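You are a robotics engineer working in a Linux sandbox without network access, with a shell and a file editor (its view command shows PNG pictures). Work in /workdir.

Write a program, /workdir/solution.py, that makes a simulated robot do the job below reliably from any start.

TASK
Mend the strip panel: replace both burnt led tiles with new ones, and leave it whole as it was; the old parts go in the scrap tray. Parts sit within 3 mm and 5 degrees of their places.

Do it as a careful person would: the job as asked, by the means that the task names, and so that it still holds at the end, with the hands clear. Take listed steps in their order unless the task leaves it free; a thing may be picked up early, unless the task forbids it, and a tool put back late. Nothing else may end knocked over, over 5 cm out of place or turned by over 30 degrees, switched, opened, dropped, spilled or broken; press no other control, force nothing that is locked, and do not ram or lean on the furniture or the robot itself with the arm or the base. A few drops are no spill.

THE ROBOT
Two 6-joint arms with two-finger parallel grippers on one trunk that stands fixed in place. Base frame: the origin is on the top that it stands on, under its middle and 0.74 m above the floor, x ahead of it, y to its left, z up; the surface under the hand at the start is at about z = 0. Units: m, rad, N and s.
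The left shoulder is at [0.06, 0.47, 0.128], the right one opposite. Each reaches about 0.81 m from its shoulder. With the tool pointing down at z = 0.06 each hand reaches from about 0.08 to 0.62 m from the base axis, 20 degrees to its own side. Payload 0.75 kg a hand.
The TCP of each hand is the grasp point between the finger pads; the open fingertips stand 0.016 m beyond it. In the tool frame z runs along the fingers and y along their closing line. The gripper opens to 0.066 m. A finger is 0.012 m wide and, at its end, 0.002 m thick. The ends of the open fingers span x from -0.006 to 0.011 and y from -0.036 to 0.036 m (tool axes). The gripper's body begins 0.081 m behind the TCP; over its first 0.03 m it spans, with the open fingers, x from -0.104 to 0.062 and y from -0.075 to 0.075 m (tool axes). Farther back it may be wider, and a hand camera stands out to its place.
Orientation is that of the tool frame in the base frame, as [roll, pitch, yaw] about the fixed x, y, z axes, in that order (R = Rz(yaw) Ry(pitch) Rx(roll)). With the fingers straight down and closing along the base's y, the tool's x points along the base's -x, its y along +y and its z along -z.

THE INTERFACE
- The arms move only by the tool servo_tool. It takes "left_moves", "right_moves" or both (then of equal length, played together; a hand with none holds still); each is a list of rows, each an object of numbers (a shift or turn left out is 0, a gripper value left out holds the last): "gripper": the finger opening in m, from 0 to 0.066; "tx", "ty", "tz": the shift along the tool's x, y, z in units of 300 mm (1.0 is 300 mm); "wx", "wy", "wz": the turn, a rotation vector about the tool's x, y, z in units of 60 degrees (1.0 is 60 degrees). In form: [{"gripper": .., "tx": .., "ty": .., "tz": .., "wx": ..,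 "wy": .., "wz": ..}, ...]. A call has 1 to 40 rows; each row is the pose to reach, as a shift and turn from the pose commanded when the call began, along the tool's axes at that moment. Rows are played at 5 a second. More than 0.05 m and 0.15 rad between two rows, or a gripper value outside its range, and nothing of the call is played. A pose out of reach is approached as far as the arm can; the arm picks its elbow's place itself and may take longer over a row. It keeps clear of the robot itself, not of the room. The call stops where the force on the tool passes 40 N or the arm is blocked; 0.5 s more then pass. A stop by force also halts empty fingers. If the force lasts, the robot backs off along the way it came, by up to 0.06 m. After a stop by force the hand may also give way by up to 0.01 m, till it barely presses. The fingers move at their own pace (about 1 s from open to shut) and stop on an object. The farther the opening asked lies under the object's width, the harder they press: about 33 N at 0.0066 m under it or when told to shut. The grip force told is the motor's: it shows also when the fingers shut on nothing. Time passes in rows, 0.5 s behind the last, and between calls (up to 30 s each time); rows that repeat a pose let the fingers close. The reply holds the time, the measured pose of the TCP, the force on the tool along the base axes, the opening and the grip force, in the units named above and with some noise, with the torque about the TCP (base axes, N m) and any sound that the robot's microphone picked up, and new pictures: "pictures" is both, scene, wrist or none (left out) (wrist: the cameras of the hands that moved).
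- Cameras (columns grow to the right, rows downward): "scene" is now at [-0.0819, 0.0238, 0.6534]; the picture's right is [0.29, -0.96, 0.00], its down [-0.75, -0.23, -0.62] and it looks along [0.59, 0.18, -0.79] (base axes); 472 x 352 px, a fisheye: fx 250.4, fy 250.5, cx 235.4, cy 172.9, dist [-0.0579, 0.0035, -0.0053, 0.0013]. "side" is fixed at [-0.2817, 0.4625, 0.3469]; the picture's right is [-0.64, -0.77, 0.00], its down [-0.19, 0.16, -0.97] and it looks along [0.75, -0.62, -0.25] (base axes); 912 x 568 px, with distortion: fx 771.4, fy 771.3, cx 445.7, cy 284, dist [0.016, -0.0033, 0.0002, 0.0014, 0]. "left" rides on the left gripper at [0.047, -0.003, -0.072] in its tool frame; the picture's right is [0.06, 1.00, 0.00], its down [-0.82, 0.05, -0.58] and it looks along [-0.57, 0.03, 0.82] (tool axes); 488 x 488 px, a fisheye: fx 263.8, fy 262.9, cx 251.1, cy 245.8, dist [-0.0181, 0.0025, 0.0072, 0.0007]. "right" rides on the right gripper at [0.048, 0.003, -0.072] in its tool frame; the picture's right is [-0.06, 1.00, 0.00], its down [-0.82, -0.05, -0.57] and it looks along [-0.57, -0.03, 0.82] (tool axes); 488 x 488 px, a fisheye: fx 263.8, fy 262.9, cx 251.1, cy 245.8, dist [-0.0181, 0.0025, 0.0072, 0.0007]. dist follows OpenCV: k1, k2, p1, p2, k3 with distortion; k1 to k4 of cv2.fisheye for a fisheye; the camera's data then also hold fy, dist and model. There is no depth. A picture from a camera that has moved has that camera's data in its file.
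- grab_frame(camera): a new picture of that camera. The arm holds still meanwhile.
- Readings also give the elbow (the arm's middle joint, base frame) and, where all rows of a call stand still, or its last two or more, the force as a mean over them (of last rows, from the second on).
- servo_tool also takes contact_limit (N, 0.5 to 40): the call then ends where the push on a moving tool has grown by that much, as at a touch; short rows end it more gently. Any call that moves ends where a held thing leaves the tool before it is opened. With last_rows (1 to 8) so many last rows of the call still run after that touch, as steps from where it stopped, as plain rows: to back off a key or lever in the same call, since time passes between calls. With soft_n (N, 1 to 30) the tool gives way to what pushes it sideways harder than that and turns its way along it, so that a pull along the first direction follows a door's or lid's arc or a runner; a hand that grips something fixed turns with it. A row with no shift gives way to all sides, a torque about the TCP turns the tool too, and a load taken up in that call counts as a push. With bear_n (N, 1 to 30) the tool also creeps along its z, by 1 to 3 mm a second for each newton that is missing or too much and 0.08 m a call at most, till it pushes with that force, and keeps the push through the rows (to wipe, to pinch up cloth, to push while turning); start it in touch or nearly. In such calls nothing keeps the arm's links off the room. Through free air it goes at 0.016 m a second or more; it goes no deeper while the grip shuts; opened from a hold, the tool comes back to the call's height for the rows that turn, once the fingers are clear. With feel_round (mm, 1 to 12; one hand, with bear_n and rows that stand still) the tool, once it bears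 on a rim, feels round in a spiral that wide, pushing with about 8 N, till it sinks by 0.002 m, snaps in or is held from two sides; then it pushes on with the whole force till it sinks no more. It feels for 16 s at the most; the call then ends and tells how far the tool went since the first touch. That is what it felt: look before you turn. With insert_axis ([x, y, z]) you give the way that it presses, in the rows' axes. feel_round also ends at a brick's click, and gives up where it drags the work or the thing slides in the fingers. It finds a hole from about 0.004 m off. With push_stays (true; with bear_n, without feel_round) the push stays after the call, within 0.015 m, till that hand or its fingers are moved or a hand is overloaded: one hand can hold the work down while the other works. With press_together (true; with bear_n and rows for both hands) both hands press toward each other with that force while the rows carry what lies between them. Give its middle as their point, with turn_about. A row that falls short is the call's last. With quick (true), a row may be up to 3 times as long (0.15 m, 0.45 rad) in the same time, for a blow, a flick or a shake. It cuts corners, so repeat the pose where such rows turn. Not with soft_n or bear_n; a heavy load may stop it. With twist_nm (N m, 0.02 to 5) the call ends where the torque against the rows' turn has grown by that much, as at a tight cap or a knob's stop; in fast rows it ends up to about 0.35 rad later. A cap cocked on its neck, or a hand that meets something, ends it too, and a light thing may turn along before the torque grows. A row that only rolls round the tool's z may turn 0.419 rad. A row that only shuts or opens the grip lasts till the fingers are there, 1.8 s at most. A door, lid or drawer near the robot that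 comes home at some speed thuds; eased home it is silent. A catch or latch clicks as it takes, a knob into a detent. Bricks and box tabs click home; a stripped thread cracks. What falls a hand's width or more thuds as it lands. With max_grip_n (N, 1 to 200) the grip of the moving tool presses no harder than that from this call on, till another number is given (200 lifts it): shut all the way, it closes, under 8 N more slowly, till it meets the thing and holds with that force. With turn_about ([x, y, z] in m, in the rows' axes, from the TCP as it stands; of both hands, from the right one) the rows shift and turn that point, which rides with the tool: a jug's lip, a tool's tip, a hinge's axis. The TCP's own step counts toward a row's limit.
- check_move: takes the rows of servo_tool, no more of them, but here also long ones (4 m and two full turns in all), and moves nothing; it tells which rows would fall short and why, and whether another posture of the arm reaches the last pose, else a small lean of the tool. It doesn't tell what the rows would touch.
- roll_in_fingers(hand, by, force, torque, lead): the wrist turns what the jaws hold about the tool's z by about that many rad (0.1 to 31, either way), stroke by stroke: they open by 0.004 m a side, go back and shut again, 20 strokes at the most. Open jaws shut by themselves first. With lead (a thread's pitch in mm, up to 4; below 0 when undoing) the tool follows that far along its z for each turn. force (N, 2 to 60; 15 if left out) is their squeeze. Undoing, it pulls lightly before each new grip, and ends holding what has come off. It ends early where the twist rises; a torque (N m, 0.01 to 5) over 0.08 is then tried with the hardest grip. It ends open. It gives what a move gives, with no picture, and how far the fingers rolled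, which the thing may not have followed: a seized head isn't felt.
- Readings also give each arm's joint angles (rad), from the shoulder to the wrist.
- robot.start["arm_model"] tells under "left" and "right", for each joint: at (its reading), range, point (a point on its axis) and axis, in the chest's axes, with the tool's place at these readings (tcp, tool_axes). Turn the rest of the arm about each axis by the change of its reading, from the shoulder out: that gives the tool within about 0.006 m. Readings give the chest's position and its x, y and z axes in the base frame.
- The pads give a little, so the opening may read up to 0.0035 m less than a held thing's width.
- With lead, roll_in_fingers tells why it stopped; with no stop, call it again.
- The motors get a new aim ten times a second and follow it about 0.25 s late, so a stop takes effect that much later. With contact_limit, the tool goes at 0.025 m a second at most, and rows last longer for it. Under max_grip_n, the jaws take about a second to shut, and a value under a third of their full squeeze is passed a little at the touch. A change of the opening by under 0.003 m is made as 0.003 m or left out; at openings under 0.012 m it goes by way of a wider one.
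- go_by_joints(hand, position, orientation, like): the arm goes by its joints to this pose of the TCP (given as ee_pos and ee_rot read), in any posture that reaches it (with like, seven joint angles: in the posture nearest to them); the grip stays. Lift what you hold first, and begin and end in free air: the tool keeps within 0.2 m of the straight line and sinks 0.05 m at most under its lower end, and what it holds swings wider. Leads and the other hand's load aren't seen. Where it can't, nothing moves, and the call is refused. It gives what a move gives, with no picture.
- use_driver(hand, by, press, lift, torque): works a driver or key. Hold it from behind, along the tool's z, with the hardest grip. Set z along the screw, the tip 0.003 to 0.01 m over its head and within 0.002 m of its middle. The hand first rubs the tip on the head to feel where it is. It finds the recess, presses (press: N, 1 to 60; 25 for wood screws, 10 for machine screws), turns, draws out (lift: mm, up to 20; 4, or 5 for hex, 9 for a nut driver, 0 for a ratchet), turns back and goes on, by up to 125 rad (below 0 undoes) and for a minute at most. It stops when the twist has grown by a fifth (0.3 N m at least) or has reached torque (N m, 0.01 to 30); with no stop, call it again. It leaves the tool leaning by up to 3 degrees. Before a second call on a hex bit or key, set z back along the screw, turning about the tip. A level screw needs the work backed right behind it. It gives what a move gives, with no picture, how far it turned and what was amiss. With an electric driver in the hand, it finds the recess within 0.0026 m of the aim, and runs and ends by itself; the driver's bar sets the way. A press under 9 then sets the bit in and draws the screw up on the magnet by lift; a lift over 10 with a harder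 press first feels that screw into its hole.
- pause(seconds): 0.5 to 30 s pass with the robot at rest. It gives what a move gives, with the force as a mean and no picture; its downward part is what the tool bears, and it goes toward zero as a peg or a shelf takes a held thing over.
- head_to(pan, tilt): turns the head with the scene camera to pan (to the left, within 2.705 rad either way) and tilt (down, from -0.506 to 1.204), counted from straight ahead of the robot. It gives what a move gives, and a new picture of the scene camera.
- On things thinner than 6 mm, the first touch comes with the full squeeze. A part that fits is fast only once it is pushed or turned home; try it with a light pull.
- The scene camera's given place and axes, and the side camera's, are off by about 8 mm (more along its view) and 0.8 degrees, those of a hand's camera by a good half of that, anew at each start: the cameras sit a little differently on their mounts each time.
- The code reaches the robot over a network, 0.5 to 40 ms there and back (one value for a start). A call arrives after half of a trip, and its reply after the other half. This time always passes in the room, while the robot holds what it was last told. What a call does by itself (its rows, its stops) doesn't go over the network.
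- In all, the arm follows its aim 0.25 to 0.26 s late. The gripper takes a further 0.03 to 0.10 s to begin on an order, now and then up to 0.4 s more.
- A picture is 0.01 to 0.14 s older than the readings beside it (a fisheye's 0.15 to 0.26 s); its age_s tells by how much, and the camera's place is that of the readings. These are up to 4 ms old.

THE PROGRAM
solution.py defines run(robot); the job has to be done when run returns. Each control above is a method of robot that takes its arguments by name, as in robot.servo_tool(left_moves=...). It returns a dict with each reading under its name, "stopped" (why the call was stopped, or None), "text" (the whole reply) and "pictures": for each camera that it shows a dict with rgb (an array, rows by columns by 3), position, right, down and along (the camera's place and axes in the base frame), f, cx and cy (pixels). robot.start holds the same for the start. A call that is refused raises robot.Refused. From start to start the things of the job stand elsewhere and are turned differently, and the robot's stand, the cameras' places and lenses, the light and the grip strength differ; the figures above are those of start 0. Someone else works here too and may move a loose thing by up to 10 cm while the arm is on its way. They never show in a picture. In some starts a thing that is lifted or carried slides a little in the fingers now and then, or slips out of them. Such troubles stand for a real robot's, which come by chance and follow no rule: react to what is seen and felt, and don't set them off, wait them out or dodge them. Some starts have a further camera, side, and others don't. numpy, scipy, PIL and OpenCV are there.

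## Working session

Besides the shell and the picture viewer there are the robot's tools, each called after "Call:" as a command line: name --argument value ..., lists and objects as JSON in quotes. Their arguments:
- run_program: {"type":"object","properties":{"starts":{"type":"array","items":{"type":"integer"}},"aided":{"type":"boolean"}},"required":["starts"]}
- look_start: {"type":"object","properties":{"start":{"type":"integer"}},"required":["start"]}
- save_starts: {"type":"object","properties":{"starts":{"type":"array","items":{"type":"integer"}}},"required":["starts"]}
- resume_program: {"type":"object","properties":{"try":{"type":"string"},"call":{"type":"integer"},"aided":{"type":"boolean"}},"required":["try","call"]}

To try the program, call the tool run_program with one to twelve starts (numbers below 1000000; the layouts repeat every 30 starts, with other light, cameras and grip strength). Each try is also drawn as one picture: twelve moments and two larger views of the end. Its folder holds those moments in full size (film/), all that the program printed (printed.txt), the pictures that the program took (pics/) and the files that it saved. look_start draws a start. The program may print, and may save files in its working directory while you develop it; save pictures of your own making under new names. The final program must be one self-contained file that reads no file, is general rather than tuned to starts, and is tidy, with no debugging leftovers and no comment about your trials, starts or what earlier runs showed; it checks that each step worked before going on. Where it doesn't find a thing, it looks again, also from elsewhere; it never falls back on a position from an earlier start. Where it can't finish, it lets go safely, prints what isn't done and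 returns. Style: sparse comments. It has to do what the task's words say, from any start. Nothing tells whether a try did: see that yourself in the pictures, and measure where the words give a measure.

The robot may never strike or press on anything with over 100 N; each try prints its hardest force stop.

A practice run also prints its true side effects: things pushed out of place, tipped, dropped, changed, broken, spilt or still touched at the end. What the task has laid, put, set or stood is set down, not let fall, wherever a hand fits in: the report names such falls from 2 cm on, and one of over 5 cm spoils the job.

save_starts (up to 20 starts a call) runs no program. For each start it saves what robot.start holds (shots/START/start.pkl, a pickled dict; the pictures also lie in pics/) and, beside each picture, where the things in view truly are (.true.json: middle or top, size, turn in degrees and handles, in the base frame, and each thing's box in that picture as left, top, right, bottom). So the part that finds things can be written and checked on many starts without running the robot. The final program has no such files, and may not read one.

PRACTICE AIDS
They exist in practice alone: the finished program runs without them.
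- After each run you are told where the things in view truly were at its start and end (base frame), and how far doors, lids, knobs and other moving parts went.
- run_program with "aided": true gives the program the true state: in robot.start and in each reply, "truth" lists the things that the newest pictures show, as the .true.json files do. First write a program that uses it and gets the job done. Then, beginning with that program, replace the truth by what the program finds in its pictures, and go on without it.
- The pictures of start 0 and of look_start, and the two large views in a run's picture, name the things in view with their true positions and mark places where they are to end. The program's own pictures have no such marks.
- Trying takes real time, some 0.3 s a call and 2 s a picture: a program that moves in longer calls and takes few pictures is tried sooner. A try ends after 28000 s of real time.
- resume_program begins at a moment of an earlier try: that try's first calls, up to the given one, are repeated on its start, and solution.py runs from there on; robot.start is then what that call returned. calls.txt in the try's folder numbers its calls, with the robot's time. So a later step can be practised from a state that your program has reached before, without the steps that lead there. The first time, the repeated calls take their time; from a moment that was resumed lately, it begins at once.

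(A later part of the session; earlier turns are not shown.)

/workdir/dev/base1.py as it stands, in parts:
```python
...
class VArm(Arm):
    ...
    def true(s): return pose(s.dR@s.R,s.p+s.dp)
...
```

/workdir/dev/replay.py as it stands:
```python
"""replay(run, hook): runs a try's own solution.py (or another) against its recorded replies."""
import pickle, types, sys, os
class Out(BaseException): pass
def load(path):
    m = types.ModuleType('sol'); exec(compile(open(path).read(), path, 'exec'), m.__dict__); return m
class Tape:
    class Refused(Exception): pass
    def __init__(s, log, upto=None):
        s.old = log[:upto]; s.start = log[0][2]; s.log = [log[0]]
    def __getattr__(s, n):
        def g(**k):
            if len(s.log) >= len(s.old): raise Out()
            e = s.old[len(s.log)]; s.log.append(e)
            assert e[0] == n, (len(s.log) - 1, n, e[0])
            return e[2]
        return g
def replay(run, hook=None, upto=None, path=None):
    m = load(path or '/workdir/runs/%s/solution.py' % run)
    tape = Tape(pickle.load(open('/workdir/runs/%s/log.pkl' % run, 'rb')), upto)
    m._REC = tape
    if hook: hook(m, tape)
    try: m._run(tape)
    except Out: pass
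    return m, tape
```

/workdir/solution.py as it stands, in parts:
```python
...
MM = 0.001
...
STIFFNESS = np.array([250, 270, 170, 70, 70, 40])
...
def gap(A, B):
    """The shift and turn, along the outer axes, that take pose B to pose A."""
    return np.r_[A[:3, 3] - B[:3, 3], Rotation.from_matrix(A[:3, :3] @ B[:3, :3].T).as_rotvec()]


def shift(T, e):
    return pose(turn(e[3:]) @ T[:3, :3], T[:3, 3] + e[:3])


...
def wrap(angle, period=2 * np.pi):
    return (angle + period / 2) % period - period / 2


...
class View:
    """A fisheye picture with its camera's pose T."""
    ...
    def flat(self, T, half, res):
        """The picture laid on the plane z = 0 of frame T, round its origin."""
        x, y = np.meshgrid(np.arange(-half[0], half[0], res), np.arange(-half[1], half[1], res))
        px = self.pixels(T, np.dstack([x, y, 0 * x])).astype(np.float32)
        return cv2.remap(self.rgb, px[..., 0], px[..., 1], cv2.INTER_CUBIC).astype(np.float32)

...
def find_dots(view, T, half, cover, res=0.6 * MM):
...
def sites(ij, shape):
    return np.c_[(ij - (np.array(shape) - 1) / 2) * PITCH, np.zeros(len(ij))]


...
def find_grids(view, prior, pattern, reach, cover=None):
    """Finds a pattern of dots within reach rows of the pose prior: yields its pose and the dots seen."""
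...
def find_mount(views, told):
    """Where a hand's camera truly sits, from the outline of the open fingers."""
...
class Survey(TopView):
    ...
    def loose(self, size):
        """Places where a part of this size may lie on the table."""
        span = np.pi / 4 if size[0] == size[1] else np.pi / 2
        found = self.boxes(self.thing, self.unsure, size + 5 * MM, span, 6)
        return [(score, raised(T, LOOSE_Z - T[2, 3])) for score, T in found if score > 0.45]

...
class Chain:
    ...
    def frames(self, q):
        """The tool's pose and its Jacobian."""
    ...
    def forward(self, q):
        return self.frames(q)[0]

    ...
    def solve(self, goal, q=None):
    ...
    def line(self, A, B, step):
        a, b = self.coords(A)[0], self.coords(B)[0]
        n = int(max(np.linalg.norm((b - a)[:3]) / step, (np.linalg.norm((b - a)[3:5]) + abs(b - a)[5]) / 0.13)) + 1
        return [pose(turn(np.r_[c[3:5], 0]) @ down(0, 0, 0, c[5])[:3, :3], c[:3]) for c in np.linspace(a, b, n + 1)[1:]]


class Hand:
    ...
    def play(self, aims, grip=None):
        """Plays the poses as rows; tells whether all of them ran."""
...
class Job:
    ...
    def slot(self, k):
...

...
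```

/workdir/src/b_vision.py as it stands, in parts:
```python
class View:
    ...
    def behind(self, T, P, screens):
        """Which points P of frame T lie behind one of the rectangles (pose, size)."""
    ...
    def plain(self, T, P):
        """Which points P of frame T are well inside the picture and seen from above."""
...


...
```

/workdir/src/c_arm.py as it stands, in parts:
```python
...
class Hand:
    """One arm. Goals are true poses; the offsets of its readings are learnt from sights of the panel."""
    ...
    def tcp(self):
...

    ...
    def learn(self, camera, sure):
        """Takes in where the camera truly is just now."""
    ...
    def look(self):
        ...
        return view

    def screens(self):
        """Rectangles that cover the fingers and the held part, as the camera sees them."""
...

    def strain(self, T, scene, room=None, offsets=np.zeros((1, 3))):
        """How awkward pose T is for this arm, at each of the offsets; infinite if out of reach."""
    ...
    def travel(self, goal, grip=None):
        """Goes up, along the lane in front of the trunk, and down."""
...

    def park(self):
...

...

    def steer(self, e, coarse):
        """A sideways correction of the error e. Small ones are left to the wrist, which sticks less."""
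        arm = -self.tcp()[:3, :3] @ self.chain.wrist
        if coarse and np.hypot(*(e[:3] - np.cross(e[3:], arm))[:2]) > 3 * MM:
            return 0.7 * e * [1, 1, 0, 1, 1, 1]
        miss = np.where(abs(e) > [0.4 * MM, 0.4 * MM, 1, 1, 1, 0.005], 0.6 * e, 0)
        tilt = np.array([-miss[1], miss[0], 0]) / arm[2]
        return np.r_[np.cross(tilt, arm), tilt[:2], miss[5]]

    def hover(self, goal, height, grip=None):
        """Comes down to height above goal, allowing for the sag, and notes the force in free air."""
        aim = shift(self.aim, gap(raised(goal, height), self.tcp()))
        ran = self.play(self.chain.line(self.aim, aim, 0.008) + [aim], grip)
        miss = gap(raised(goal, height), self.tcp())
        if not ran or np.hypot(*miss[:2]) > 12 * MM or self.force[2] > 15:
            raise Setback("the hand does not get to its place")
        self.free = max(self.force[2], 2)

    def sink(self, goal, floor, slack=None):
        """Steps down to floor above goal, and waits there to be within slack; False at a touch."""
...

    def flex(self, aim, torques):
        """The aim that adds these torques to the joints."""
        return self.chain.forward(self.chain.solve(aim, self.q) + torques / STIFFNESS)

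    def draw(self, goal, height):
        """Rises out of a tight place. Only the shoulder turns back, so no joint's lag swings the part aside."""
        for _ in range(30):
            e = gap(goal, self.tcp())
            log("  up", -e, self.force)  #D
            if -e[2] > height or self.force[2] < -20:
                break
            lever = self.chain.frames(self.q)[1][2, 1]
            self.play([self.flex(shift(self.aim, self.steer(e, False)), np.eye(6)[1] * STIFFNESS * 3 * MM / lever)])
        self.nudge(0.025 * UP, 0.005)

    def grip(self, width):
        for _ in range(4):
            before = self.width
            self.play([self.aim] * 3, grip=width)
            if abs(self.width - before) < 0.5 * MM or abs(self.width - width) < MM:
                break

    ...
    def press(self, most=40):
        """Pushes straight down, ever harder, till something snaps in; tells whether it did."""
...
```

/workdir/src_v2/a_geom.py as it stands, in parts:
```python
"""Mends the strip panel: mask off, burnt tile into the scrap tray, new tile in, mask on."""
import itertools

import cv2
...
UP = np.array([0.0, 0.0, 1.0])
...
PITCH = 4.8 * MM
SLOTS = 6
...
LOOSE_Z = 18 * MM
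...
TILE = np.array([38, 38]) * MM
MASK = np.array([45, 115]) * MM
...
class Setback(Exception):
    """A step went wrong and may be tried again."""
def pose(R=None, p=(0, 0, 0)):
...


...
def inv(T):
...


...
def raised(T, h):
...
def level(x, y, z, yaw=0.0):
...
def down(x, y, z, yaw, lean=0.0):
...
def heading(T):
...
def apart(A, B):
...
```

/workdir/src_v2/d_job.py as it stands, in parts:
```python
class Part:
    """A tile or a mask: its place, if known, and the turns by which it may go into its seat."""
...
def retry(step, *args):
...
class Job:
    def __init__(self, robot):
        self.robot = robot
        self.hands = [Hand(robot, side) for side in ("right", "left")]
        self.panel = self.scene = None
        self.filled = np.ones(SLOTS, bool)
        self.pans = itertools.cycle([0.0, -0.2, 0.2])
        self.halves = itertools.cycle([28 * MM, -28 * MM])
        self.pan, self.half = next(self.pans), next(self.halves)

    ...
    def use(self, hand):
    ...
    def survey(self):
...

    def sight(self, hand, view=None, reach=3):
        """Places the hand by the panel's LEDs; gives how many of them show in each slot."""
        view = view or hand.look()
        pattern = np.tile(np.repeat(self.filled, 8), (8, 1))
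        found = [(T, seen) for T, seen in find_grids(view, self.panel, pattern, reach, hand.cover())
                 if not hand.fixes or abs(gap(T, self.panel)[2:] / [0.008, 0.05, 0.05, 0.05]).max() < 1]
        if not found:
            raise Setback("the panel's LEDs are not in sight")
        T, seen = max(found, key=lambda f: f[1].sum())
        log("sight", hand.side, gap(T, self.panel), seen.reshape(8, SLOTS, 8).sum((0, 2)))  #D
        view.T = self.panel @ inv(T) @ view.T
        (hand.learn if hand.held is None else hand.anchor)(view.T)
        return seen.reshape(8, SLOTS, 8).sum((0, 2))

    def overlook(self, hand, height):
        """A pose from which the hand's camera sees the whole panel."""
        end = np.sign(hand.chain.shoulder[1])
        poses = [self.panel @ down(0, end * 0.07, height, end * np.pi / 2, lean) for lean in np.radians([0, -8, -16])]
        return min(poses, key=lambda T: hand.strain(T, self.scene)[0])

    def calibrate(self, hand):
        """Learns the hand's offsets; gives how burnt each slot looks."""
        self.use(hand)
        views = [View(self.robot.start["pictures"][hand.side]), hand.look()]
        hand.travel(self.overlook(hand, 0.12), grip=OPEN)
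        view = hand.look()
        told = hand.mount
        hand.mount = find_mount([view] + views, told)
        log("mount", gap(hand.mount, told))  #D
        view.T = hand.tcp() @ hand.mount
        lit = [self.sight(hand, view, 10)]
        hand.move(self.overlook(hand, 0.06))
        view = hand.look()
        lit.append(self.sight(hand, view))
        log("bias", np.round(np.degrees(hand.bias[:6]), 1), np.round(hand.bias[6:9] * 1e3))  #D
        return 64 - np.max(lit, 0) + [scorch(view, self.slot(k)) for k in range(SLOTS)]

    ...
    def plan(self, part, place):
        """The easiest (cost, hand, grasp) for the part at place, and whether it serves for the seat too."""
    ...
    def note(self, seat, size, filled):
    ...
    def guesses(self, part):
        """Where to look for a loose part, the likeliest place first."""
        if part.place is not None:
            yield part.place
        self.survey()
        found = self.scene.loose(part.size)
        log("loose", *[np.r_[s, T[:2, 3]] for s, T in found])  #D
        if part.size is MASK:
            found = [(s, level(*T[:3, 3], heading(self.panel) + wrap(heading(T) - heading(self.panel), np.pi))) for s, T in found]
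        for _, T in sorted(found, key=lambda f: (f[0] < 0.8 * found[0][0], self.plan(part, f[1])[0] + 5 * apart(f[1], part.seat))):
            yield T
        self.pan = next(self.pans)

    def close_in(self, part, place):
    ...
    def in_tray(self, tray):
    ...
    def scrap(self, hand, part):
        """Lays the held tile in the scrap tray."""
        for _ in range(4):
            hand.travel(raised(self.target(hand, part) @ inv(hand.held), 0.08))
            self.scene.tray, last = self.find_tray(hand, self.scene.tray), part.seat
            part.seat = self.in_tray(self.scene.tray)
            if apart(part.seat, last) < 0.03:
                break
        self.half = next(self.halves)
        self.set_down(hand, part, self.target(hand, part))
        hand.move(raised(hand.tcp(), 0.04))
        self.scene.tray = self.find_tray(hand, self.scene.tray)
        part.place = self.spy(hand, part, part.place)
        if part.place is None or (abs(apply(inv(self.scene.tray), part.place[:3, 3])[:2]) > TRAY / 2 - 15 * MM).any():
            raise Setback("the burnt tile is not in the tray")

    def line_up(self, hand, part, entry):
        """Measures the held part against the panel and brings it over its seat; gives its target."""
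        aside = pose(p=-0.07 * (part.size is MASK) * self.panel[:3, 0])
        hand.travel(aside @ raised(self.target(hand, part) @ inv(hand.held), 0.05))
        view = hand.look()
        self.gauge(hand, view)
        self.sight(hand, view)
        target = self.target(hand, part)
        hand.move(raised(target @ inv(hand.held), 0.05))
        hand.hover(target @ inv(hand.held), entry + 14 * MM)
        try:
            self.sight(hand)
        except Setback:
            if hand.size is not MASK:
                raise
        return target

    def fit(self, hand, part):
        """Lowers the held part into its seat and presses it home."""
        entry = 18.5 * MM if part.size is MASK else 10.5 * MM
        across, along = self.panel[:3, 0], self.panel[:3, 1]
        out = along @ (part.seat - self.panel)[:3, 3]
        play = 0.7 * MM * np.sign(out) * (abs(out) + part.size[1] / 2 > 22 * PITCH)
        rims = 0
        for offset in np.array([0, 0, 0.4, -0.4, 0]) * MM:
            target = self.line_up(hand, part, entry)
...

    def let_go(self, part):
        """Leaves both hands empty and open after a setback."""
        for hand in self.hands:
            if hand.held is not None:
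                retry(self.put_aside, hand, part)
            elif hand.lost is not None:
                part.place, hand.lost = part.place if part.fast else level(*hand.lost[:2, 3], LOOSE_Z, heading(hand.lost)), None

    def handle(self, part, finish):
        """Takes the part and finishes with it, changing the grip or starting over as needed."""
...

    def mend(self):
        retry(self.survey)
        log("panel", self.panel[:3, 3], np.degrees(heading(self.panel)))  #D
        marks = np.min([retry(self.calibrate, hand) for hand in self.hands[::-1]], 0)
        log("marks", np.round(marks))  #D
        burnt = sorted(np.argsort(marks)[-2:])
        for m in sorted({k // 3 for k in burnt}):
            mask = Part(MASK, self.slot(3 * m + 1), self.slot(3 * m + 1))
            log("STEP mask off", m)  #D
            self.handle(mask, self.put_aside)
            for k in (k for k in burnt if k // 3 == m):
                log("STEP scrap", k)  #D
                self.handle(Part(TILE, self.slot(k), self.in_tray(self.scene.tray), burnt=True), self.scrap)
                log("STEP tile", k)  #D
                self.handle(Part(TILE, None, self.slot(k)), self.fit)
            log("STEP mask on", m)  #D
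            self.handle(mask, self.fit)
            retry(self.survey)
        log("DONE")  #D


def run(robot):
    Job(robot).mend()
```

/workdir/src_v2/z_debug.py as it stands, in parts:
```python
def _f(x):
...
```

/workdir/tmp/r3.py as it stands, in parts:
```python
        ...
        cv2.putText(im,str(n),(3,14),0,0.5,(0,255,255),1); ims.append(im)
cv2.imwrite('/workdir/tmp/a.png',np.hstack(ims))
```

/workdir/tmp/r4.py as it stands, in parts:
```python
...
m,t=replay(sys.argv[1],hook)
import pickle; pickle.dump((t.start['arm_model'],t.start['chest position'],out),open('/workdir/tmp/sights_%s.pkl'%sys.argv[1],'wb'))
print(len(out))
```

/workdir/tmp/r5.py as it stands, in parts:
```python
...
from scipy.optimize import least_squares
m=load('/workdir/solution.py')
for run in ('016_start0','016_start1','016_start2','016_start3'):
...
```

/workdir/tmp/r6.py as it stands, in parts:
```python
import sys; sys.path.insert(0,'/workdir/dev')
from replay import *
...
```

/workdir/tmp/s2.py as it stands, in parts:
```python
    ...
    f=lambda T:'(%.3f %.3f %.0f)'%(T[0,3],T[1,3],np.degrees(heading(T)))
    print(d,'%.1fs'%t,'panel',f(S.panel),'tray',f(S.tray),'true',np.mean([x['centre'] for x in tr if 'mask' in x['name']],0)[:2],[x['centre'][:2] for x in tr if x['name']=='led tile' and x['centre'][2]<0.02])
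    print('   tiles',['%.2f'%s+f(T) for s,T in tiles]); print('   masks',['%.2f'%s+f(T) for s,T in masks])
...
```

```bash
cd /workdir && head -c 700 shots/0/pics/000_scene.true.json; echo; cat > tmp/r7.py <<'E'
import sys; sys.path.insert(0,'/workdir/dev')
from replay import *
import numpy as np, json, glob
run=sys.argv[1]; st=int(run.split('start')[1])%30
things={}
for f in glob.glob('/workdir/shots/%d/pics/*.true.json'%st):
    d=json.load(open(f)); d=d if isinstance(d,list) else d['things']
    for t in d:
        if t['name']=='led tile' and t['middle'][2]<0.02: things[tuple(t['middle'][:2])]=t['turn']
def hook(m,tape):
    tiles=[m.level(x,y,0.018,np.radians(a)) for (x,y),a in things.items()]; cur=[None]
    se=m.Hand.seize; rel=m.Hand.release; lg=m.log; H=[None]
    def seize(hand,size,place):
        se(hand,size,place); cur[0]=None
        if size is m.TILE and place[2,3]<0.03:
            i=int(np.argmin([m.apart(t,place) for t in tiles])); cur[0]=(i,m.inv(hand.tcp())@tiles[i]); H[0]=hand
    def release(hand):
        if cur[0]: tiles[cur[0][0]]=hand.tcp()@cur[0][1]
        cur[0]=None; rel(hand)
    def log(*a):
        if a[0]=='ENTRY' and cur[0]:
            T=H[0].tcp()@cur[0][1]
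            print(len(tape.log)-1,'y %.3f true yaw %.0f'%(T[1,3],np.degrees(m.heading(T))),m._f(a[2]),H[0].side,'toolyaw %.0f'%np.degrees(m.heading(H[0].tcp())))
    m.Hand.seize=seize; m.Hand.release=release; m.log=log
print(run,things); replay(run,hook)
E
python3 tmp/r7.py 016_start0
```

```text
{"time_s": 0.0, "things": [{"name": "led tile", "centre": [0.31, 0.086, 0.044], "size": [0.038, 0.038, 0.016], "yaw": -90.0, "tilt": 0, "foot_top_z": [0.036, 0.052]}, {"name": "led tile", "centre": [0.439, -0.013, 0.008], "size": [0.038, 0.038, 0.016], "yaw": -6.0, "tilt": 0, "foot_top_z": [0.0, 0.016], "box": [282, 169, 296, 182]}, {"name": "led tile", "centre": [0.31, 0.009, 0.044], "size": [0.038, 0.038, 0.016], "yaw": -90.0, "tilt": 0, "foot_top_z": [0.036, 0.052]}, {"name": "led tile", "centre": [0.31, -0.029, 0.044], "size": [0.038, 0.038, 0.016], "yaw": -90.0, "tilt": 0, "foot_top_z": [0.036, 0.052], "box": [283, 196, 297, 209]}, {"name": "led tile", "centre": [0.31, -0.068, 0.044], "Traceback (most recent call last):
  File "/workdir/tmp/r7.py", line 9, in <module>
    if t['name']=='led tile' and t['middle'][2]<0.02: things[tuple(t['middle'][:2])]=t['turn']
                                 ~^^^^^^^^^^
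KeyError: 'middle'
```

```bash
cd /workdir && sed -i "s/t\['middle'\]/t['centre']/g; s/t\['turn'\]/t['yaw']/" tmp/r7.py; (python3 tmp/r7.py 016_start0; python3 tmp/r7.py 016_start1) > tmp/o1.txt & (python3 tmp/r7.py 016_start2; python3 tmp/r7.py 016_start3) > tmp/o2.txt; wait; cat tmp/o1.txt tmp/o2.txt
```

```text
016_start0 {(0.439, -0.013): -6.0, (0.158, 0.007): -18.0}
136 y -0.106 true yaw 90 [-0.3 -0.4 4.3|0.4 -0.1 0.2] right toolyaw -89
199 y -0.094 true yaw -90 [-0.0 -0.3 4.1|0.2 -0.2 0.0] right toolyaw -89
259 y -0.107 true yaw -1 [0.3 -0.7 5.3|0.0 -0.1 -0.2] right toolyaw -90
283 y -0.106 true yaw -0 [0.0 0.2 5.3|0.4 -0.3 0.1] right toolyaw -89
334 y -0.105 true yaw 89 [0.5 0.1 4.0|-0.1 -0.5 -0.1] right toolyaw -90
511 y 0.048 true yaw 0 [0.5 1.2 9.4|0.4 -0.3 -0.1] right toolyaw -89
539 y 0.047 true yaw 0 [0.8 0.5 5.7|0.0 -0.3 -0.0] right toolyaw -89
565 y 0.046 true yaw 0 [-0.3 0.1 6.3|0.7 0.2 0.1] right toolyaw -89
619 y 0.052 true yaw 90 [0.2 -0.1 4.2|-0.4 -0.1 0.1] left toolyaw 91
016_start1 {(0.278, 0.251): 147.0, (0.412, 0.014): 42.0}
163 y -0.106 true yaw -0 [0.2 -0.6 6.1|0.8 -0.3 0.2] right toolyaw -90
185 y -0.106 true yaw -0 [0.1 -0.6 8.7|0.1 -0.3 0.2] right toolyaw -90
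207 y -0.106 true yaw -1 [0.3 -0.0 5.3|0.4 0.1 -0.1] right toolyaw -90
254 y -0.109 true yaw -90 [0.6 0.1 3.4|0.5 0.5 0.2] right toolyaw -90
432 y 0.046 true yaw 90 [-0.0 0.1 2.8|-0.2 -0.3 -0.1] right toolyaw -90
016_start2 {(0.403, 0.244): 27.0, (0.388, -0.101): 10.0}
134 y -0.119 true yaw -90 [-0.4 -0.4 4.1|-0.2 0.4 -0.1] right toolyaw -89
326 y 0.044 true yaw 0 [0.2 0.1 6.0|-0.7 -0.0 -0.0] left toolyaw 90
349 y 0.044 true yaw 0 [-0.1 -0.0 6.1|-0.8 -0.4 0.1] left toolyaw 90
399 y 0.049 true yaw 90 [0.4 -0.3 3.8|0.0 0.5 -0.2] left toolyaw 90
016_start3 {(0.392, 0.075): -153.0, (0.152, 0.231): -34.0}
167 y -0.149 true yaw 180 [-0.0 -0.0 5.6|0.6 0.0 0.0] right toolyaw -90
188 y -0.150 true yaw 180 [0.1 -0.3 5.7|0.3 -0.4 0.1] right toolyaw -90
237 y -0.140 true yaw -90 [-0.7 -0.2 4.0|-0.3 0.3 -0.1] right toolyaw -90
425 y 0.009 true yaw 91 [-0.1 0.0 2.2|-0.6 0.4 0.1] left toolyaw -90
```

```bash
cd /workdir && cat > tmp/exp4.py <<'E'

def _press(self):
    rest = self.aim
    q = self.chain.solve(rest, self.q)
    goal = JOB[0].slot(0)
    def st(tag):
        e = gap(self.tcp() @ self.held, goal); e[5] = wrap(e[5], np.pi / 2)
        log(tag, gap(self.tcp() @ self.held @ level(0,0,0,-heading(inv(goal) @ self.tcp() @ self.held).round(0) * 0), goal)[:3] * 1e3, self.force)
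        return e
    base = self.chain.forward(q - 6 * self.chain.frames(self.q)[1][2] / STIFFNESS)
    self.play([base] * 2); st('base')
    arm = -self.tcp()[:3, :3] @ self.chain.wrist
    for r in (1.5, 3, 4.5):
        for d in ((0, 1), (1, 0), (0, -1), (-1, 0)):
            tilt = np.array([-d[1], d[0], 0]) * r * MM / arm[2]
            self.play([shift(base, np.r_[np.cross(tilt, arm), tilt])] * 2)
            e = st('wig %s %s' % (r, d))
            if e[2] < 2 * MM:
                break
        if e[2] < 2 * MM:
            break
    self.play([base] * 2); st('base')
    for push in np.arange(10, 40, 4):
        ran = self.play([self.chain.forward(q - push * self.chain.frames(self.q)[1][2] / STIFFNESS)])
        st('press')
        if 'snap' in self.text or not ran: break
    self.play(self.chain.line(self.aim, rest, 0.008) + [rest])
    raise RuntimeError('end of experiment')

JOB = []
_s = Job.survey
def _survey(self):
    JOB.append(self); return _s(self)
Job.survey = _survey
Hand.press = _press
E
cat src_v2/{a_geom,b_vision,c_arm,d_job}.py tmp/exp4.py src/z_debug.py > solution.py; echo "016_start0 136" > tmp/resume.txt; sed -n 134,139p runs/016_start0/calls.txt
```

```text
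134 144.5 s servo_tool
135 145.2 s servo_tool
136 146.0 s servo_tool
137 146.7 s servo_tool
138 147.4 s servo_tool
139 148.1 s servo_tool
```

Call:
resume_program --try "016_start0" --call 136

```text
start 0: the program ran to its end; ended at 163 s after 14 calls; force stops 0; side effects: sr tile5 is still touched; picture: runs/017_start0/film.png
truly, at the start (base frame, m): led tile middle [0.31, 0.086, 0.044], turned -90.0 degrees; led tile middle [0.439, -0.013, 0.008], turned -6.0 degrees; led tile middle [0.31, 0.009, 0.044], turned -90.0 degrees; led tile middle [0.31, -0.029, 0.044], turned -90.0 degrees; led tile middle [0.31, -0.068, 0.044], turned -90.0 degrees; led tile middle [0.158, 0.007, 0.008], turned -18.0 degrees; louvred mask middle [0.31, 0.048, 0.046], turned -90.0 degrees; louvred mask middle [0.31, -0.068, 0.046], turned -90.0 degrees; burnt led tile middle [0.31, 0.048, 0.044], turned -90.0 degrees; burnt led tile middle [0.31, -0.106, 0.044], turned -90.0 degrees; scrap tray inside top [0.33, -0.285, 0.004], turned -90.0 degrees; scrap tray middle [0.33, -0.285, 0.013], turned -90.0 degrees; leaflet middle [0.623, 0.054, 0.133], turned -85.0 degrees; blue driver middle [0.36, 0.475, 0.01], turned -89.0 degrees; short green bar middle [0.265, 0.475, 0.009], turned -2.0 degrees
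truly, at the end (base frame, m): led tile middle [0.31, 0.086, 0.044], turned -90.0 degrees; led tile middle [0.439, -0.013, 0.008], turned -6.0 degrees; led tile middle [0.31, 0.009, 0.044], turned -90.0 degrees; led tile middle [0.31, -0.029, 0.044], turned -90.0 degrees; led tile middle [0.31, -0.068, 0.044], turned -90.0 degrees; led tile middle [0.31, -0.106, 0.044], turned 90.0 degrees; louvred mask middle [0.31, 0.048, 0.046], turned -90.0 degrees; louvred mask middle [0.191, -0.118, 0.01], turned -90.0 degrees; burnt led tile middle [0.31, 0.048, 0.044], turned -90.0 degrees; burnt led tile middle [0.329, -0.26, 0.012], turned -90.0 degrees; scrap tray inside top [0.33, -0.285, 0.004], turned -90.0 degrees; scrap tray middle [0.33, -0.285, 0.013], turned -90.0 degrees; short green bar middle [0.265, 0.475, 0.009], turned -2.0 degrees; long green bar middle [0.265, 0.525, 0.009], turned -94.0 degrees; blue driver middle [0.36, 0.475, 0.01], turned -89.0 degrees; short green bar middle [0.265, 0.575, 0.009], turned -4.0 degrees
CRASH ^^^^^^^^^^^^^^^^^^^^
  File "solution.py", line 959, in handle
    return finish(hand, part)
  File "solution.py", line 936, in fit
    if not hand.press():
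           ~~~~~~~~~~^^
  File "solution.py", line 1015, in _press
    raise RuntimeError('end of experiment')
RuntimeError: end of experiment

UNFINISHED [] real 45 s
```

```bash
cd /workdir; grep -E "base|wig|press" runs/017_start0/log.txt | cut -c1-110; git status 2>/dev/null | head -3; ls src
```

```text
137 base [-0.197 -0.134 3.844] [0.7 3.0 9.1]
138 wig 1.5 (0, 1) [-0.266 -0.134 3.875] [-0.8 0.2 10.5]
139 wig 1.5 (1, 0) [-0.268 -0.133 3.774] [0.6 1.7 9.5]
140 wig 1.5 (0, -1) [-0.307 -0.063 3.774] [1.6 4.1 8.6]
141 wig 1.5 (-1, 0) [-0.358 -0.004 3.702] [0.6 -0.2 9.8]
142 wig 3 (0, 1) [0.131 0.286 0.159] [-0.1 1.6 9.3]
143 base [0.141 0.182 0.259] [1.5 4.2 7.4]
144 press [0.114 0.212 0.157] [3.3 5.0 10.8]
145 press [0.042 0.24 0.1] [3.0 5.1 12.5]
146 press [0.038 0.242 -0.1] [3.9 6.7 17.0]
147 press [0.038 0.258 -0.186] [4.5 7.5 21.0]
148 press [0.036 0.259 -0.286] [4.4 9.3 22.2]
149 press [0.315 0.369 -0.987] [8.0 12.0 22.6]
    if not hand.press():
  File "solution.py", line 1015, in _press
a_geom.py
b_vision.py
c_arm.py
d_job.py
z_debug.py
```

```bash
cd /workdir && cat > dev/ed.py <<'E'
def sub(path, *pairs):
    path='/workdir/src/'+path
    s=open(path).read()
    for a,b in pairs:
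        assert s.count(a)==1,(path,a,s.count(a))
        s=s.replace(a,b)
    open(path,'w').write(s)
def cut(path, start, end, new):
    path='/workdir/src/'+path
    s=open(path).read()
    assert s.count(start)==1,(start,s.count(start))
    i=s.index(start); j=s.index(end,i) if end else len(s)
    open(path,'w').write(s[:i]+new+s[j:])
E
python3 - <<'E'
import sys; sys.path.insert(0,'/workdir/dev')
from ed import *
cut('c_arm.py','    def steer(self','    def hover','''    def swing(self, x, y, yaw=0.0):
        """A small sideways step made by the wrist alone, which sticks less than the arm."""
        arm = -self.tcp()[:3, :3] @ self.chain.wrist
        tilt = np.array([-y, x, 0]) / arm[2]
        return np.r_[np.cross(tilt, arm), tilt[:2], yaw]

    def steer(self, e, coarse=False):
        """A sideways correction of the error e."""
        arm = -self.tcp()[:3, :3] @ self.chain.wrist
        if coarse and np.hypot(*(e[:3] - np.cross(e[3:], arm))[:2]) > 3 * MM:
            return 0.7 * e * [1, 1, 0, 1, 1, 1]
        miss = e[[0, 1, 5]]
        return self.swing(*np.where(abs(miss) > [0.4 * MM, 0.4 * MM, 0.005], 0.6 * miss, 0))

''')
sub('c_arm.py',('self.steer(e, False)','self.steer(e)'),
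('''    def flex(self''','''    def wiggle(self):
        """Rubs the held part round on the edge that it has met; tells whether it slid off."""
        rest, height = self.aim, self.tcp()[2, 3]
        for radius in (3 * MM, 4.5 * MM):
            steps = [self.swing(radius * np.cos(a), radius * np.sin(a)) for a in np.arange(9) * np.pi / 4]
            self.play([shift(rest, step) for step in steps] + [rest] * 2)
            log("  wiggle", (self.tcp()[2, 3] - height) * 1e3, self.force)  #D
            if self.tcp()[2, 3] < height - 1.3 * MM:
                return True
        return False

    def flex(self'''))
cut('d_job.py','    def sight(self','    def overlook','''    def sight(self, hand, view=None, reach=3):
        """Places the hand by the panel's LEDs; gives how many of them show in each slot."""
        view = view or hand.look()
        pattern = np.tile(np.repeat(self.filled, 8), (8, 1))
        found = [(T, seen) for T, seen in find_grids(view, self.panel, pattern, reach, hand.screens(), 60 * bool(hand.fixes))
                 if not hand.fixes or abs(gap(T, self.panel)[2:] / [0.006, 0.05, 0.05, 0.05]).max() < 1]
        if not found:
            raise Setback("the panel's LEDs are not in sight")
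        T, seen = max(found, key=lambda f: f[1].sum())
        log("sight", hand.side, gap(T, self.panel), seen.reshape(8, SLOTS, 8).sum((0, 2)))  #D
        view.T = self.panel @ inv(T) @ view.T
        hand.learn(view.T, seen.sum() > 100)
        return seen.reshape(8, SLOTS, 8).sum((0, 2))

''')
sub('d_job.py',('''        told = hand.mount
        hand.mount = find_mount([view] + views, told)
        log("mount", gap(hand.mount, told))  #D
        view.T = hand.tcp() @ hand.mount
        lit = [self.sight(hand, view, 10)]
''','''        told = hand.mount  #D
        if not hand.fixes:
            hand.mount = find_mount([view] + views, hand.mount)
        log("mount", gap(hand.mount, told))  #D
        view.T = hand.tcp() @ hand.mount
        lit = [self.sight(hand, view, 10)]
'''),
('''        hand.hover(target @ inv(hand.held), entry + 14 * MM)
        try:
            self.sight(hand)
        except Setback:
            if hand.size is not MASK:
                raise
        return target
''','''        hand.hover(target @ inv(hand.held), entry + 14 * MM)
        if part.size is TILE:
            self.sight(hand)
        return target
'''))
cut('d_job.py','    def fit(self','    def let_go','''    def lower_in(self, hand, goal, door, entry):
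        """Lowers the held part by way of door to goal; gives the height at which it comes to rest."""
        hand.sink(door, entry + 3.5 * MM, 0.75 * MM)
        for _ in range(4):
            if hand.sink(door, entry - 2 * MM) and hand.sink(goal, 1.5 * MM):
                break
            log("  touch", gap(hand.tcp(), goal), hand.force)  #D
            if not 2.3 * MM < gap(hand.tcp(), goal)[2] < entry + 2 * MM or not hand.wiggle():
                break
        log("ENTRY", hand.size is TILE, gap(hand.tcp(), goal), hand.force)  #D
        return gap(hand.tcp(), goal)[2]

    def fit(self, hand, part):
        """Brings the held part into its seat and presses it home."""
        entry = 18.5 * MM if part.size is MASK else 10.5 * MM
        along = self.panel[:3, 1]
        out = along @ (part.seat - self.panel)[:3, 3]
        play = 0.7 * MM * np.sign(out) * (abs(out) + part.size[1] / 2 > 22 * PITCH)
        doubts = 0
        for offset in np.array([0, 0, 0.5, -0.5]) * MM:
            target = self.line_up(hand, part, entry)
            goal = target @ inv(hand.held)
            door = pose(p=(play + offset) * along) @ goal
            height = self.lower_in(hand, goal, door, entry)
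            if height < 4.4 * MM and hand.press():
                break
            hand.draw(door, entry + MM)
            doubts += (height < 7.5 * MM) + (4.4 * MM < height < 7.5 * MM)
            if part.size is TILE and doubts >= 2:
                part.turns = heading(inv(part.seat) @ target) + np.radians([90, -90])
                raise Setback("the plug is crosswise to its socket")
        else:
            raise Setback("the part does not go in")
        part.place, part.fast = target, True
        hand.release()
        self.note(part.seat, part.size, True)
        self.sight(hand)

    def unseated(self):
        return sum(hand.undone for hand in self.hands)

    def tamp(self, near, allowed):
        """Presses the slots with shut fingers till no more than allowed parts have popped without a snap."""
        for k in sorted(range(SLOTS), key=lambda k: apart(self.slot(k), near)):
            if self.unseated() <= allowed:
                return
            goals = [self.slot(k) @ down(0, 0, 0, yaw, lean) @ pose(p=(-2 * MM, 0, -16 * MM))
                     for yaw in np.radians([90, -90]) for lean in np.radians([0, 8, -8, 16, -16])]
            hand, goal = min(itertools.product(self.hands, goals), key=lambda c: c[0].strain(c[1], self.scene)[0])
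            self.use(hand)
            hand.travel(raised(goal, 0.05), grip=0)
            hand.hover(goal, 20 * MM)
            hand.sink(goal, -5 * MM)
            while hand.press(33) and self.unseated() > allowed:
                pass
            log("TAMP", k, self.unseated(), gap(hand.tcp(), goal))  #D
            hand.draw(goal, 5 * MM)

''')
sub('d_job.py',('''        self.survey()
        found = self.scene.loose(part.size)
        log("loose", *[np.r_[s, T[:2, 3]] for s, T in found])  #D
        if part.size is MASK:
            found = [(s, level(*T[:3, 3], heading(self.panel) + wrap(heading(T) - heading(self.panel), np.pi))) for s, T in found]
        for _, T in sorted(found, key=lambda f: (f[0] < 0.8 * found[0][0], self.plan(part, f[1])[0] + 5 * apart(f[1], part.seat))):
            yield T
        self.pan = next(self.pans)
''','''        yaw = heading(self.panel)
        for _ in range(2):
            retry(self.survey)
            found = self.scene.loose(part.size)
            log("loose", *[np.r_[s, T[:2, 3]] for s, T in found])  #D
            found = [(s < 0.8 * found[0][0], level(*T[:3, 3], yaw + wrap(heading(T) - yaw, np.pi))) for s, T in found]
            for _, T in sorted(found, key=lambda f: (f[0], self.plan(part, f[1])[0] + 5 * apart(f[1], part.seat))):
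                yield T
            self.pan = next(self.pans)
        log("SWEEP")  #D
        spots = [level(x, y, LOOSE_Z, yaw) for x in np.arange(0.14, 0.5, 0.08) for y in np.arange(-0.4, 0.41, 0.08)]
        for T in sorted(spots, key=lambda T: apart(T, self.panel)):
            if self.plan(part, T)[0] < 30:
                yield T
'''))
cut('d_job.py','    def mend(self',None,'''    def mend(self):
        retry(self.survey)
        log("panel", self.panel[:3, 3], np.degrees(heading(self.panel)))  #D
        marks = np.min([retry(self.calibrate, hand) for hand in self.hands[::-1]], 0)
        log("marks", np.round(marks))  #D
        burnt = sorted(np.argsort(marks)[-2:])
        self.todo = []
        for m in sorted({k // 3 for k in burnt}):
            mask = Part(MASK, self.slot(3 * m + 1), self.slot(3 * m + 1))
            self.todo.append((f"take off mask {m + 1}", mask, self.put_aside, None))
            for k in (k for k in burnt if k // 3 == m):
                old, new = Part(TILE, self.slot(k), self.in_tray(self.scene.tray), True), Part(TILE, None, self.slot(k))
                self.todo.append((f"scrap tile {k + 1}", old, self.scrap, None))
                self.todo.append((f"fit a new tile {k + 1}", new, self.fit, 1))
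            self.todo.append((f"put back mask {m + 1}", mask, self.fit, 0))
        while self.todo:
            name, self.part, finish, parts_off = self.todo[0]
            log("STEP", name)  #D
            self.handle(self.part, finish)
            self.todo.pop(0)
            if parts_off is not None:
                retry(self.tamp, self.part.seat, parts_off)
            if parts_off == 0:
                retry(self.survey)
        if self.unseated() > 0:
            raise Setback("a part that came loose was not heard to snap in again")
        log("DONE")  #D

    def withdraw(self):
        """Sets down whatever is held and takes the hands away."""
        with contextlib.suppress(Setback):
            self.let_go(self.part)
        for hand in self.hands:
            with contextlib.suppress(Setback):
                if hand.held is not None:
                    hand.free = max(hand.force[2], 2)
                    hand.sink(raised(hand.tcp(), -0.2), 0)
                    hand.release()
                hand.park()


def run(robot):
    job = Job(robot)
    try:
        job.mend()
    except Setback as trouble:
        print(f"Stopped: {trouble}. Not done:", ", ".join(step[0] for step in job.todo) or "seat all parts")
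        log("GAVE UP", trouble)  #D
        job.withdraw()
''')
sub('d_job.py',('''        self.panel = self.scene = None
''','''        self.panel = self.scene = self.part = None
        self.todo = [("replace the burnt tiles",)]
'''),
('''        for _ in range(4):
            hand.travel(raised(self.target(hand, part) @ inv(hand.held), 0.08))''','''        part.seat = self.in_tray(self.scene.tray)
        for _ in range(4):
            hand.travel(raised(self.target(hand, part) @ inv(hand.held), 0.08))'''))
sub('a_geom.py',('import itertools\n','import contextlib\nimport itertools\n'))
E
./build.sh && cat > tmp/r8.py <<'E'
import sys; sys.path.insert(0,'/workdir/dev')
from replay import *
import numpy as np, pickle
m=load('/workdir/solution.py')
rng=np.random.default_rng(0)
class H: pass
for run in ('016_start0','016_start1','016_start2','016_start3'):
  am,chest,S=pickle.load(open('/workdir/tmp/sights_%s.pkl'%run,'rb'))
  out=[]
  for r in S:
    if r['cam'] is None or r['reach']>3 or (run=='016_start3' and 456<r['n']<840): continue
    if r['cover'] is not None and r['cover'][1][1]>0.1 and r['seen'].sum()<100: continue
    res=[]
    for d in ((0,0),(0,1),(0,-1),(1,0),(-1,0),(0,2),(0,-2)):
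        v=m.View.__new__(m.View); D=m.pose(p=r['panel'][:3,:2]@d*4.8e-3); v.rgb,v.T,v.f,v.c,v.k=r['rgb'],D@r['cam'],r['f'],r['c'],r['k']
        h=H(); h.tcp=lambda: v.T@m.inv(r['prior'])@r['tcp']; h.width=r['width']; h.held=r['held']; h.size=None if r['cover'] is None else r['cover'][1]
        pat=np.tile(np.repeat(r['filled'],8),(8,1))
        f=list(m.find_grids(v,r['panel'],pat,3,m.Hand.screens(h),60))
        if not f: res.append('--'); continue
        T,seen=max(f,key=lambda f:f[1].sum())
        e=m.gap(T,D@r['panel']); k=np.round(e[:2]/4.8e-3).astype(int)
        res.append('.' if not k.any() else '(%d,%d)'%tuple(k))
        if d==(0,0): e0,n0=e,seen.sum()
    if set(res)!={'.'} or abs(e0[:3]).max()>0.6e-3: print(run,r['n'],r['side'],r['seen'].sum(),n0,m._f(e0),' '.join(res))
E
python3 tmp/r8.py
```

```text
1155 solution.py
016_start0 118 right 180 180 [0.0 -0.0 0.0|-0.0 -0.0 0.0] . . (0,1) . . . (0,2)
016_start0 122 right 176 154 [0.0 0.1 -0.1|0.0 -0.0 -0.0] . (0,-1) (0,1) . . (0,-2) (0,2)
016_start0 181 right 180 168 [0.0 0.0 -0.0|-0.0 -0.0 -0.0] . (0,2) (0,1) (0,2) (0,2) (0,-2) (0,2)
016_start0 185 right 195 196 [0.0 -0.0 0.0|-0.0 -0.0 -0.0] . (0,-1) (0,1) . . (0,-2) (0,2)
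016_start0 241 right 162 161 [-0.0 0.0 -0.0|0.0 0.0 0.0] . (0,-1) (0,1) . . (0,-2) (0,2)
016_start0 245 right 186 186 [-0.0 0.0 -0.0|0.0 -0.0 0.0] . (0,-1) (0,1) (0,2) (0,2) (0,-2) (0,2)
016_start0 263 right 204 203 [-0.0 0.0 -0.0|0.0 -0.0 0.0] . (0,-1) (0,1) . . (0,-2) (0,2)
016_start0 267 right 196 196 [0.0 0.0 -0.0|0.0 -0.0 -0.0] . (0,-1) (0,1) . . . (0,2)
016_start0 318 right 184 186 [0.0 0.0 -0.0|0.0 0.0 -0.0] . (0,-1) (0,1) . . (0,-2) (0,2)
016_start0 322 right 197 171 [0.0 0.1 -0.1|0.0 -0.0 -0.0] . (0,-1) (0,1) (0,2) (1,0) (0,-2) (0,2)
016_start0 438 right 222 222 [-0.0 -0.0 -0.0|0.0 -0.0 -0.0] . (0,2) (0,1) (0,2) (0,2) . (0,2)
016_start0 441 right 205 205 [0.0 -0.0 0.0|-0.0 0.0 0.0] . . (0,1) . . . (0,2)
016_start0 543 right 56 56 [0.0 -4.8 0.0|0.0 0.0 -0.0] (0,-1) (0,-1) (0,-1) (0,-1) (0,-1) (0,-1) (0,-1)
016_start0 547 right 58 58 [0.0 -4.8 0.0|-0.0 0.0 -0.0] (0,-1) (0,-1) (0,-1) (0,-1) (0,-1) (0,-1) (0,-1)
016_start1 146 right 209 209 [0.0 0.0 -0.0|0.0 0.0 0.0] . (0,-1) (0,1) . . (0,-2) (0,2)
016_start1 150 right 209 213 [-0.0 -0.0 0.0|-0.0 -0.0 0.0] . (0,2) (0,1) (0,2) (0,2) . (0,2)
016_start1 167 right 214 214 [-0.0 -0.0 0.0|-0.0 0.0 -0.0] . (0,-1) (0,1) . . (0,-2) (0,2)
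016_start1 171 right 215 189 [0.0 0.1 -0.1|0.0 -0.0 0.0] . (0,-1) (0,1) . (1,0) (0,-2) (0,2)
016_start1 189 right 226 226 [-0.0 0.0 -0.0|0.0 -0.0 -0.0] . (0,-1) (0,1) . . . (0,2)
016_start1 193 right 205 208 [-0.0 -0.0 0.0|-0.0 0.0 -0.0] . (0,-1) (0,1) . . (0,-2) (0,2)
016_start1 238 right 205 206 [0.0 0.0 -0.0|0.0 -0.0 0.0] . . (0,1) . . . (0,2)
016_start1 242 right 205 188 [0.0 0.3 -0.2|0.1 -0.1 -0.0] . (0,2) (0,1) (0,2) (1,0) . (0,2)
016_start1 355 right 226 226 [0.0 -0.0 0.0|-0.0 -0.0 0.0] . . (0,1) . . . (0,2)
016_start1 358 right 208 208 [0.0 -0.0 -0.0|0.0 0.0 0.0] . . (0,1) . . . (0,2)
016_start1 442 right 220 220 [-0.0 0.0 0.0|-0.0 -0.0 -0.0] . . (0,1) . . . (0,2)
016_start1 463 left 139 96 [0.7 -0.4 -1.0|0.1 -0.4 0.2] . . . . . . .
016_start2 118 right 208 182 [0.0 0.2 -0.2|0.1 -0.0 -0.0] . (0,2) (0,1) (0,2) (0,2) . (0,2)
016_start2 122 right 218 177 [0.0 0.2 -0.1|0.1 -0.0 0.0] . (0,-1) (0,1) . (1,0) (0,-2) (0,2)
016_start2 238 right 231 231 [-0.0 0.0 0.0|-0.0 0.0 -0.0] . . (0,1) . . . (0,2)
016_start2 241 right 215 215 [0.0 0.0 -0.0|0.0 0.0 -0.0] . . (0,1) . . . (0,2)
016_start3 147 right 198 198 [-0.0 0.0 -0.0|0.0 0.0 -0.0] . (0,-1) (0,1) (0,2) (0,2) (0,-2) (0,2)
016_start3 151 right 201 200 [-0.0 -0.0 0.0|-0.0 -0.0 -0.0] . (0,-1) (0,1) . . (0,-2) (0,2)
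016_start3 171 right 207 206 [0.0 0.0 -0.0|0.0 0.0 0.0] . (0,2) (0,1) . . . (0,2)
016_start3 175 right 187 159 [0.0 0.1 -0.1|0.0 -0.0 0.0] . (0,-1) (0,1) . (1,0) (0,-2) (0,2)
016_start3 221 right 187 187 [0.0 0.0 -0.0|-0.0 -0.0 -0.0] . (0,2) (0,1) (0,2) (0,2) . (0,2)
016_start3 225 right 197 168 [0.0 0.2 -0.1|0.0 -0.0 -0.0] . (0,-1) (0,1) . (1,0) (0,-2) (0,2)
016_start3 344 right 218 218 [0.0 -0.0 0.0|-0.0 -0.0 0.0] . . (0,1) . . . (0,2)
016_start3 347 right 201 201 [0.0 -0.0 0.0|-0.0 0.0 -0.0] . . (0,1) . . . (0,2)
016_start3 456 left 155 104 [0.3 -4.8 -0.4|0.2 -0.2 0.2] (0,-1) (0,-1) (0,-1) (0,-1) (0,-1) (0,-1) (0,-1)
016_start3 844 left 176 104 [0.5 -4.9 -0.6|0.3 -0.3 0.3] (0,-1) (0,-1) (0,-1) (0,-1) (0,-1) (0,-1) (0,-1)
```

```bash
cd /workdir && cat > tmp/r9.py <<'E'
import sys; sys.path.insert(0,'/workdir/dev')
from replay import *
import numpy as np, pickle, cv2
m=load('/workdir/solution.py')
class H: pass
ims=[]
for run,ns in (('016_start0',(118,181,245,438)),('016_start3',(456,408))):
  am,chest,S=pickle.load(open('/workdir/tmp/sights_%s.pkl'%run,'rb'))
  for r in S:
    if r['n'] not in ns: continue
    v=m.View.__new__(m.View); v.rgb,v.T,v.f,v.c,v.k=r['rgb'],r['cam'],r['f'],r['c'],r['k']
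    h=H(); h.tcp=lambda: v.T@m.inv(r['prior'])@r['tcp']; h.width=r['width']; h.held=r['held']; h.size=None if r['cover'] is None else r['cover'][1]
    sc=m.Hand.screens(h); T=r['panel']; res=0.0003
    im=v.flat(T,(0.04,0.14),res); im=np.clip(im*1.3,0,255).astype(np.uint8)[...,::-1].copy()
    shape=(14,54); every=m.sites(np.argwhere(np.ones(shape)),shape)
    sure=v.plain(T,every)&~v.behind(T,every,sc)
    px=lambda p:(int(round((p[0]+0.04)/res)),int(round((p[1]+0.14)/res)))
    for p in every[sure]: cv2.circle(im,px(p),1,(0,0,255),-1)
    for p in m.find_dots(v,T,(np.array(shape)/2+.5)*m.PITCH,sc): cv2.circle(im,px(p),5,(0,255,0),1)
    cv2.putText(im,str(r['n']),(3,14),0,0.5,(0,255,255),1); ims.append(im)
cv2.imwrite('/workdir/tmp/a.png',np.hstack(ims))
E
python3 tmp/r9.py
```

```text
(no output)
```

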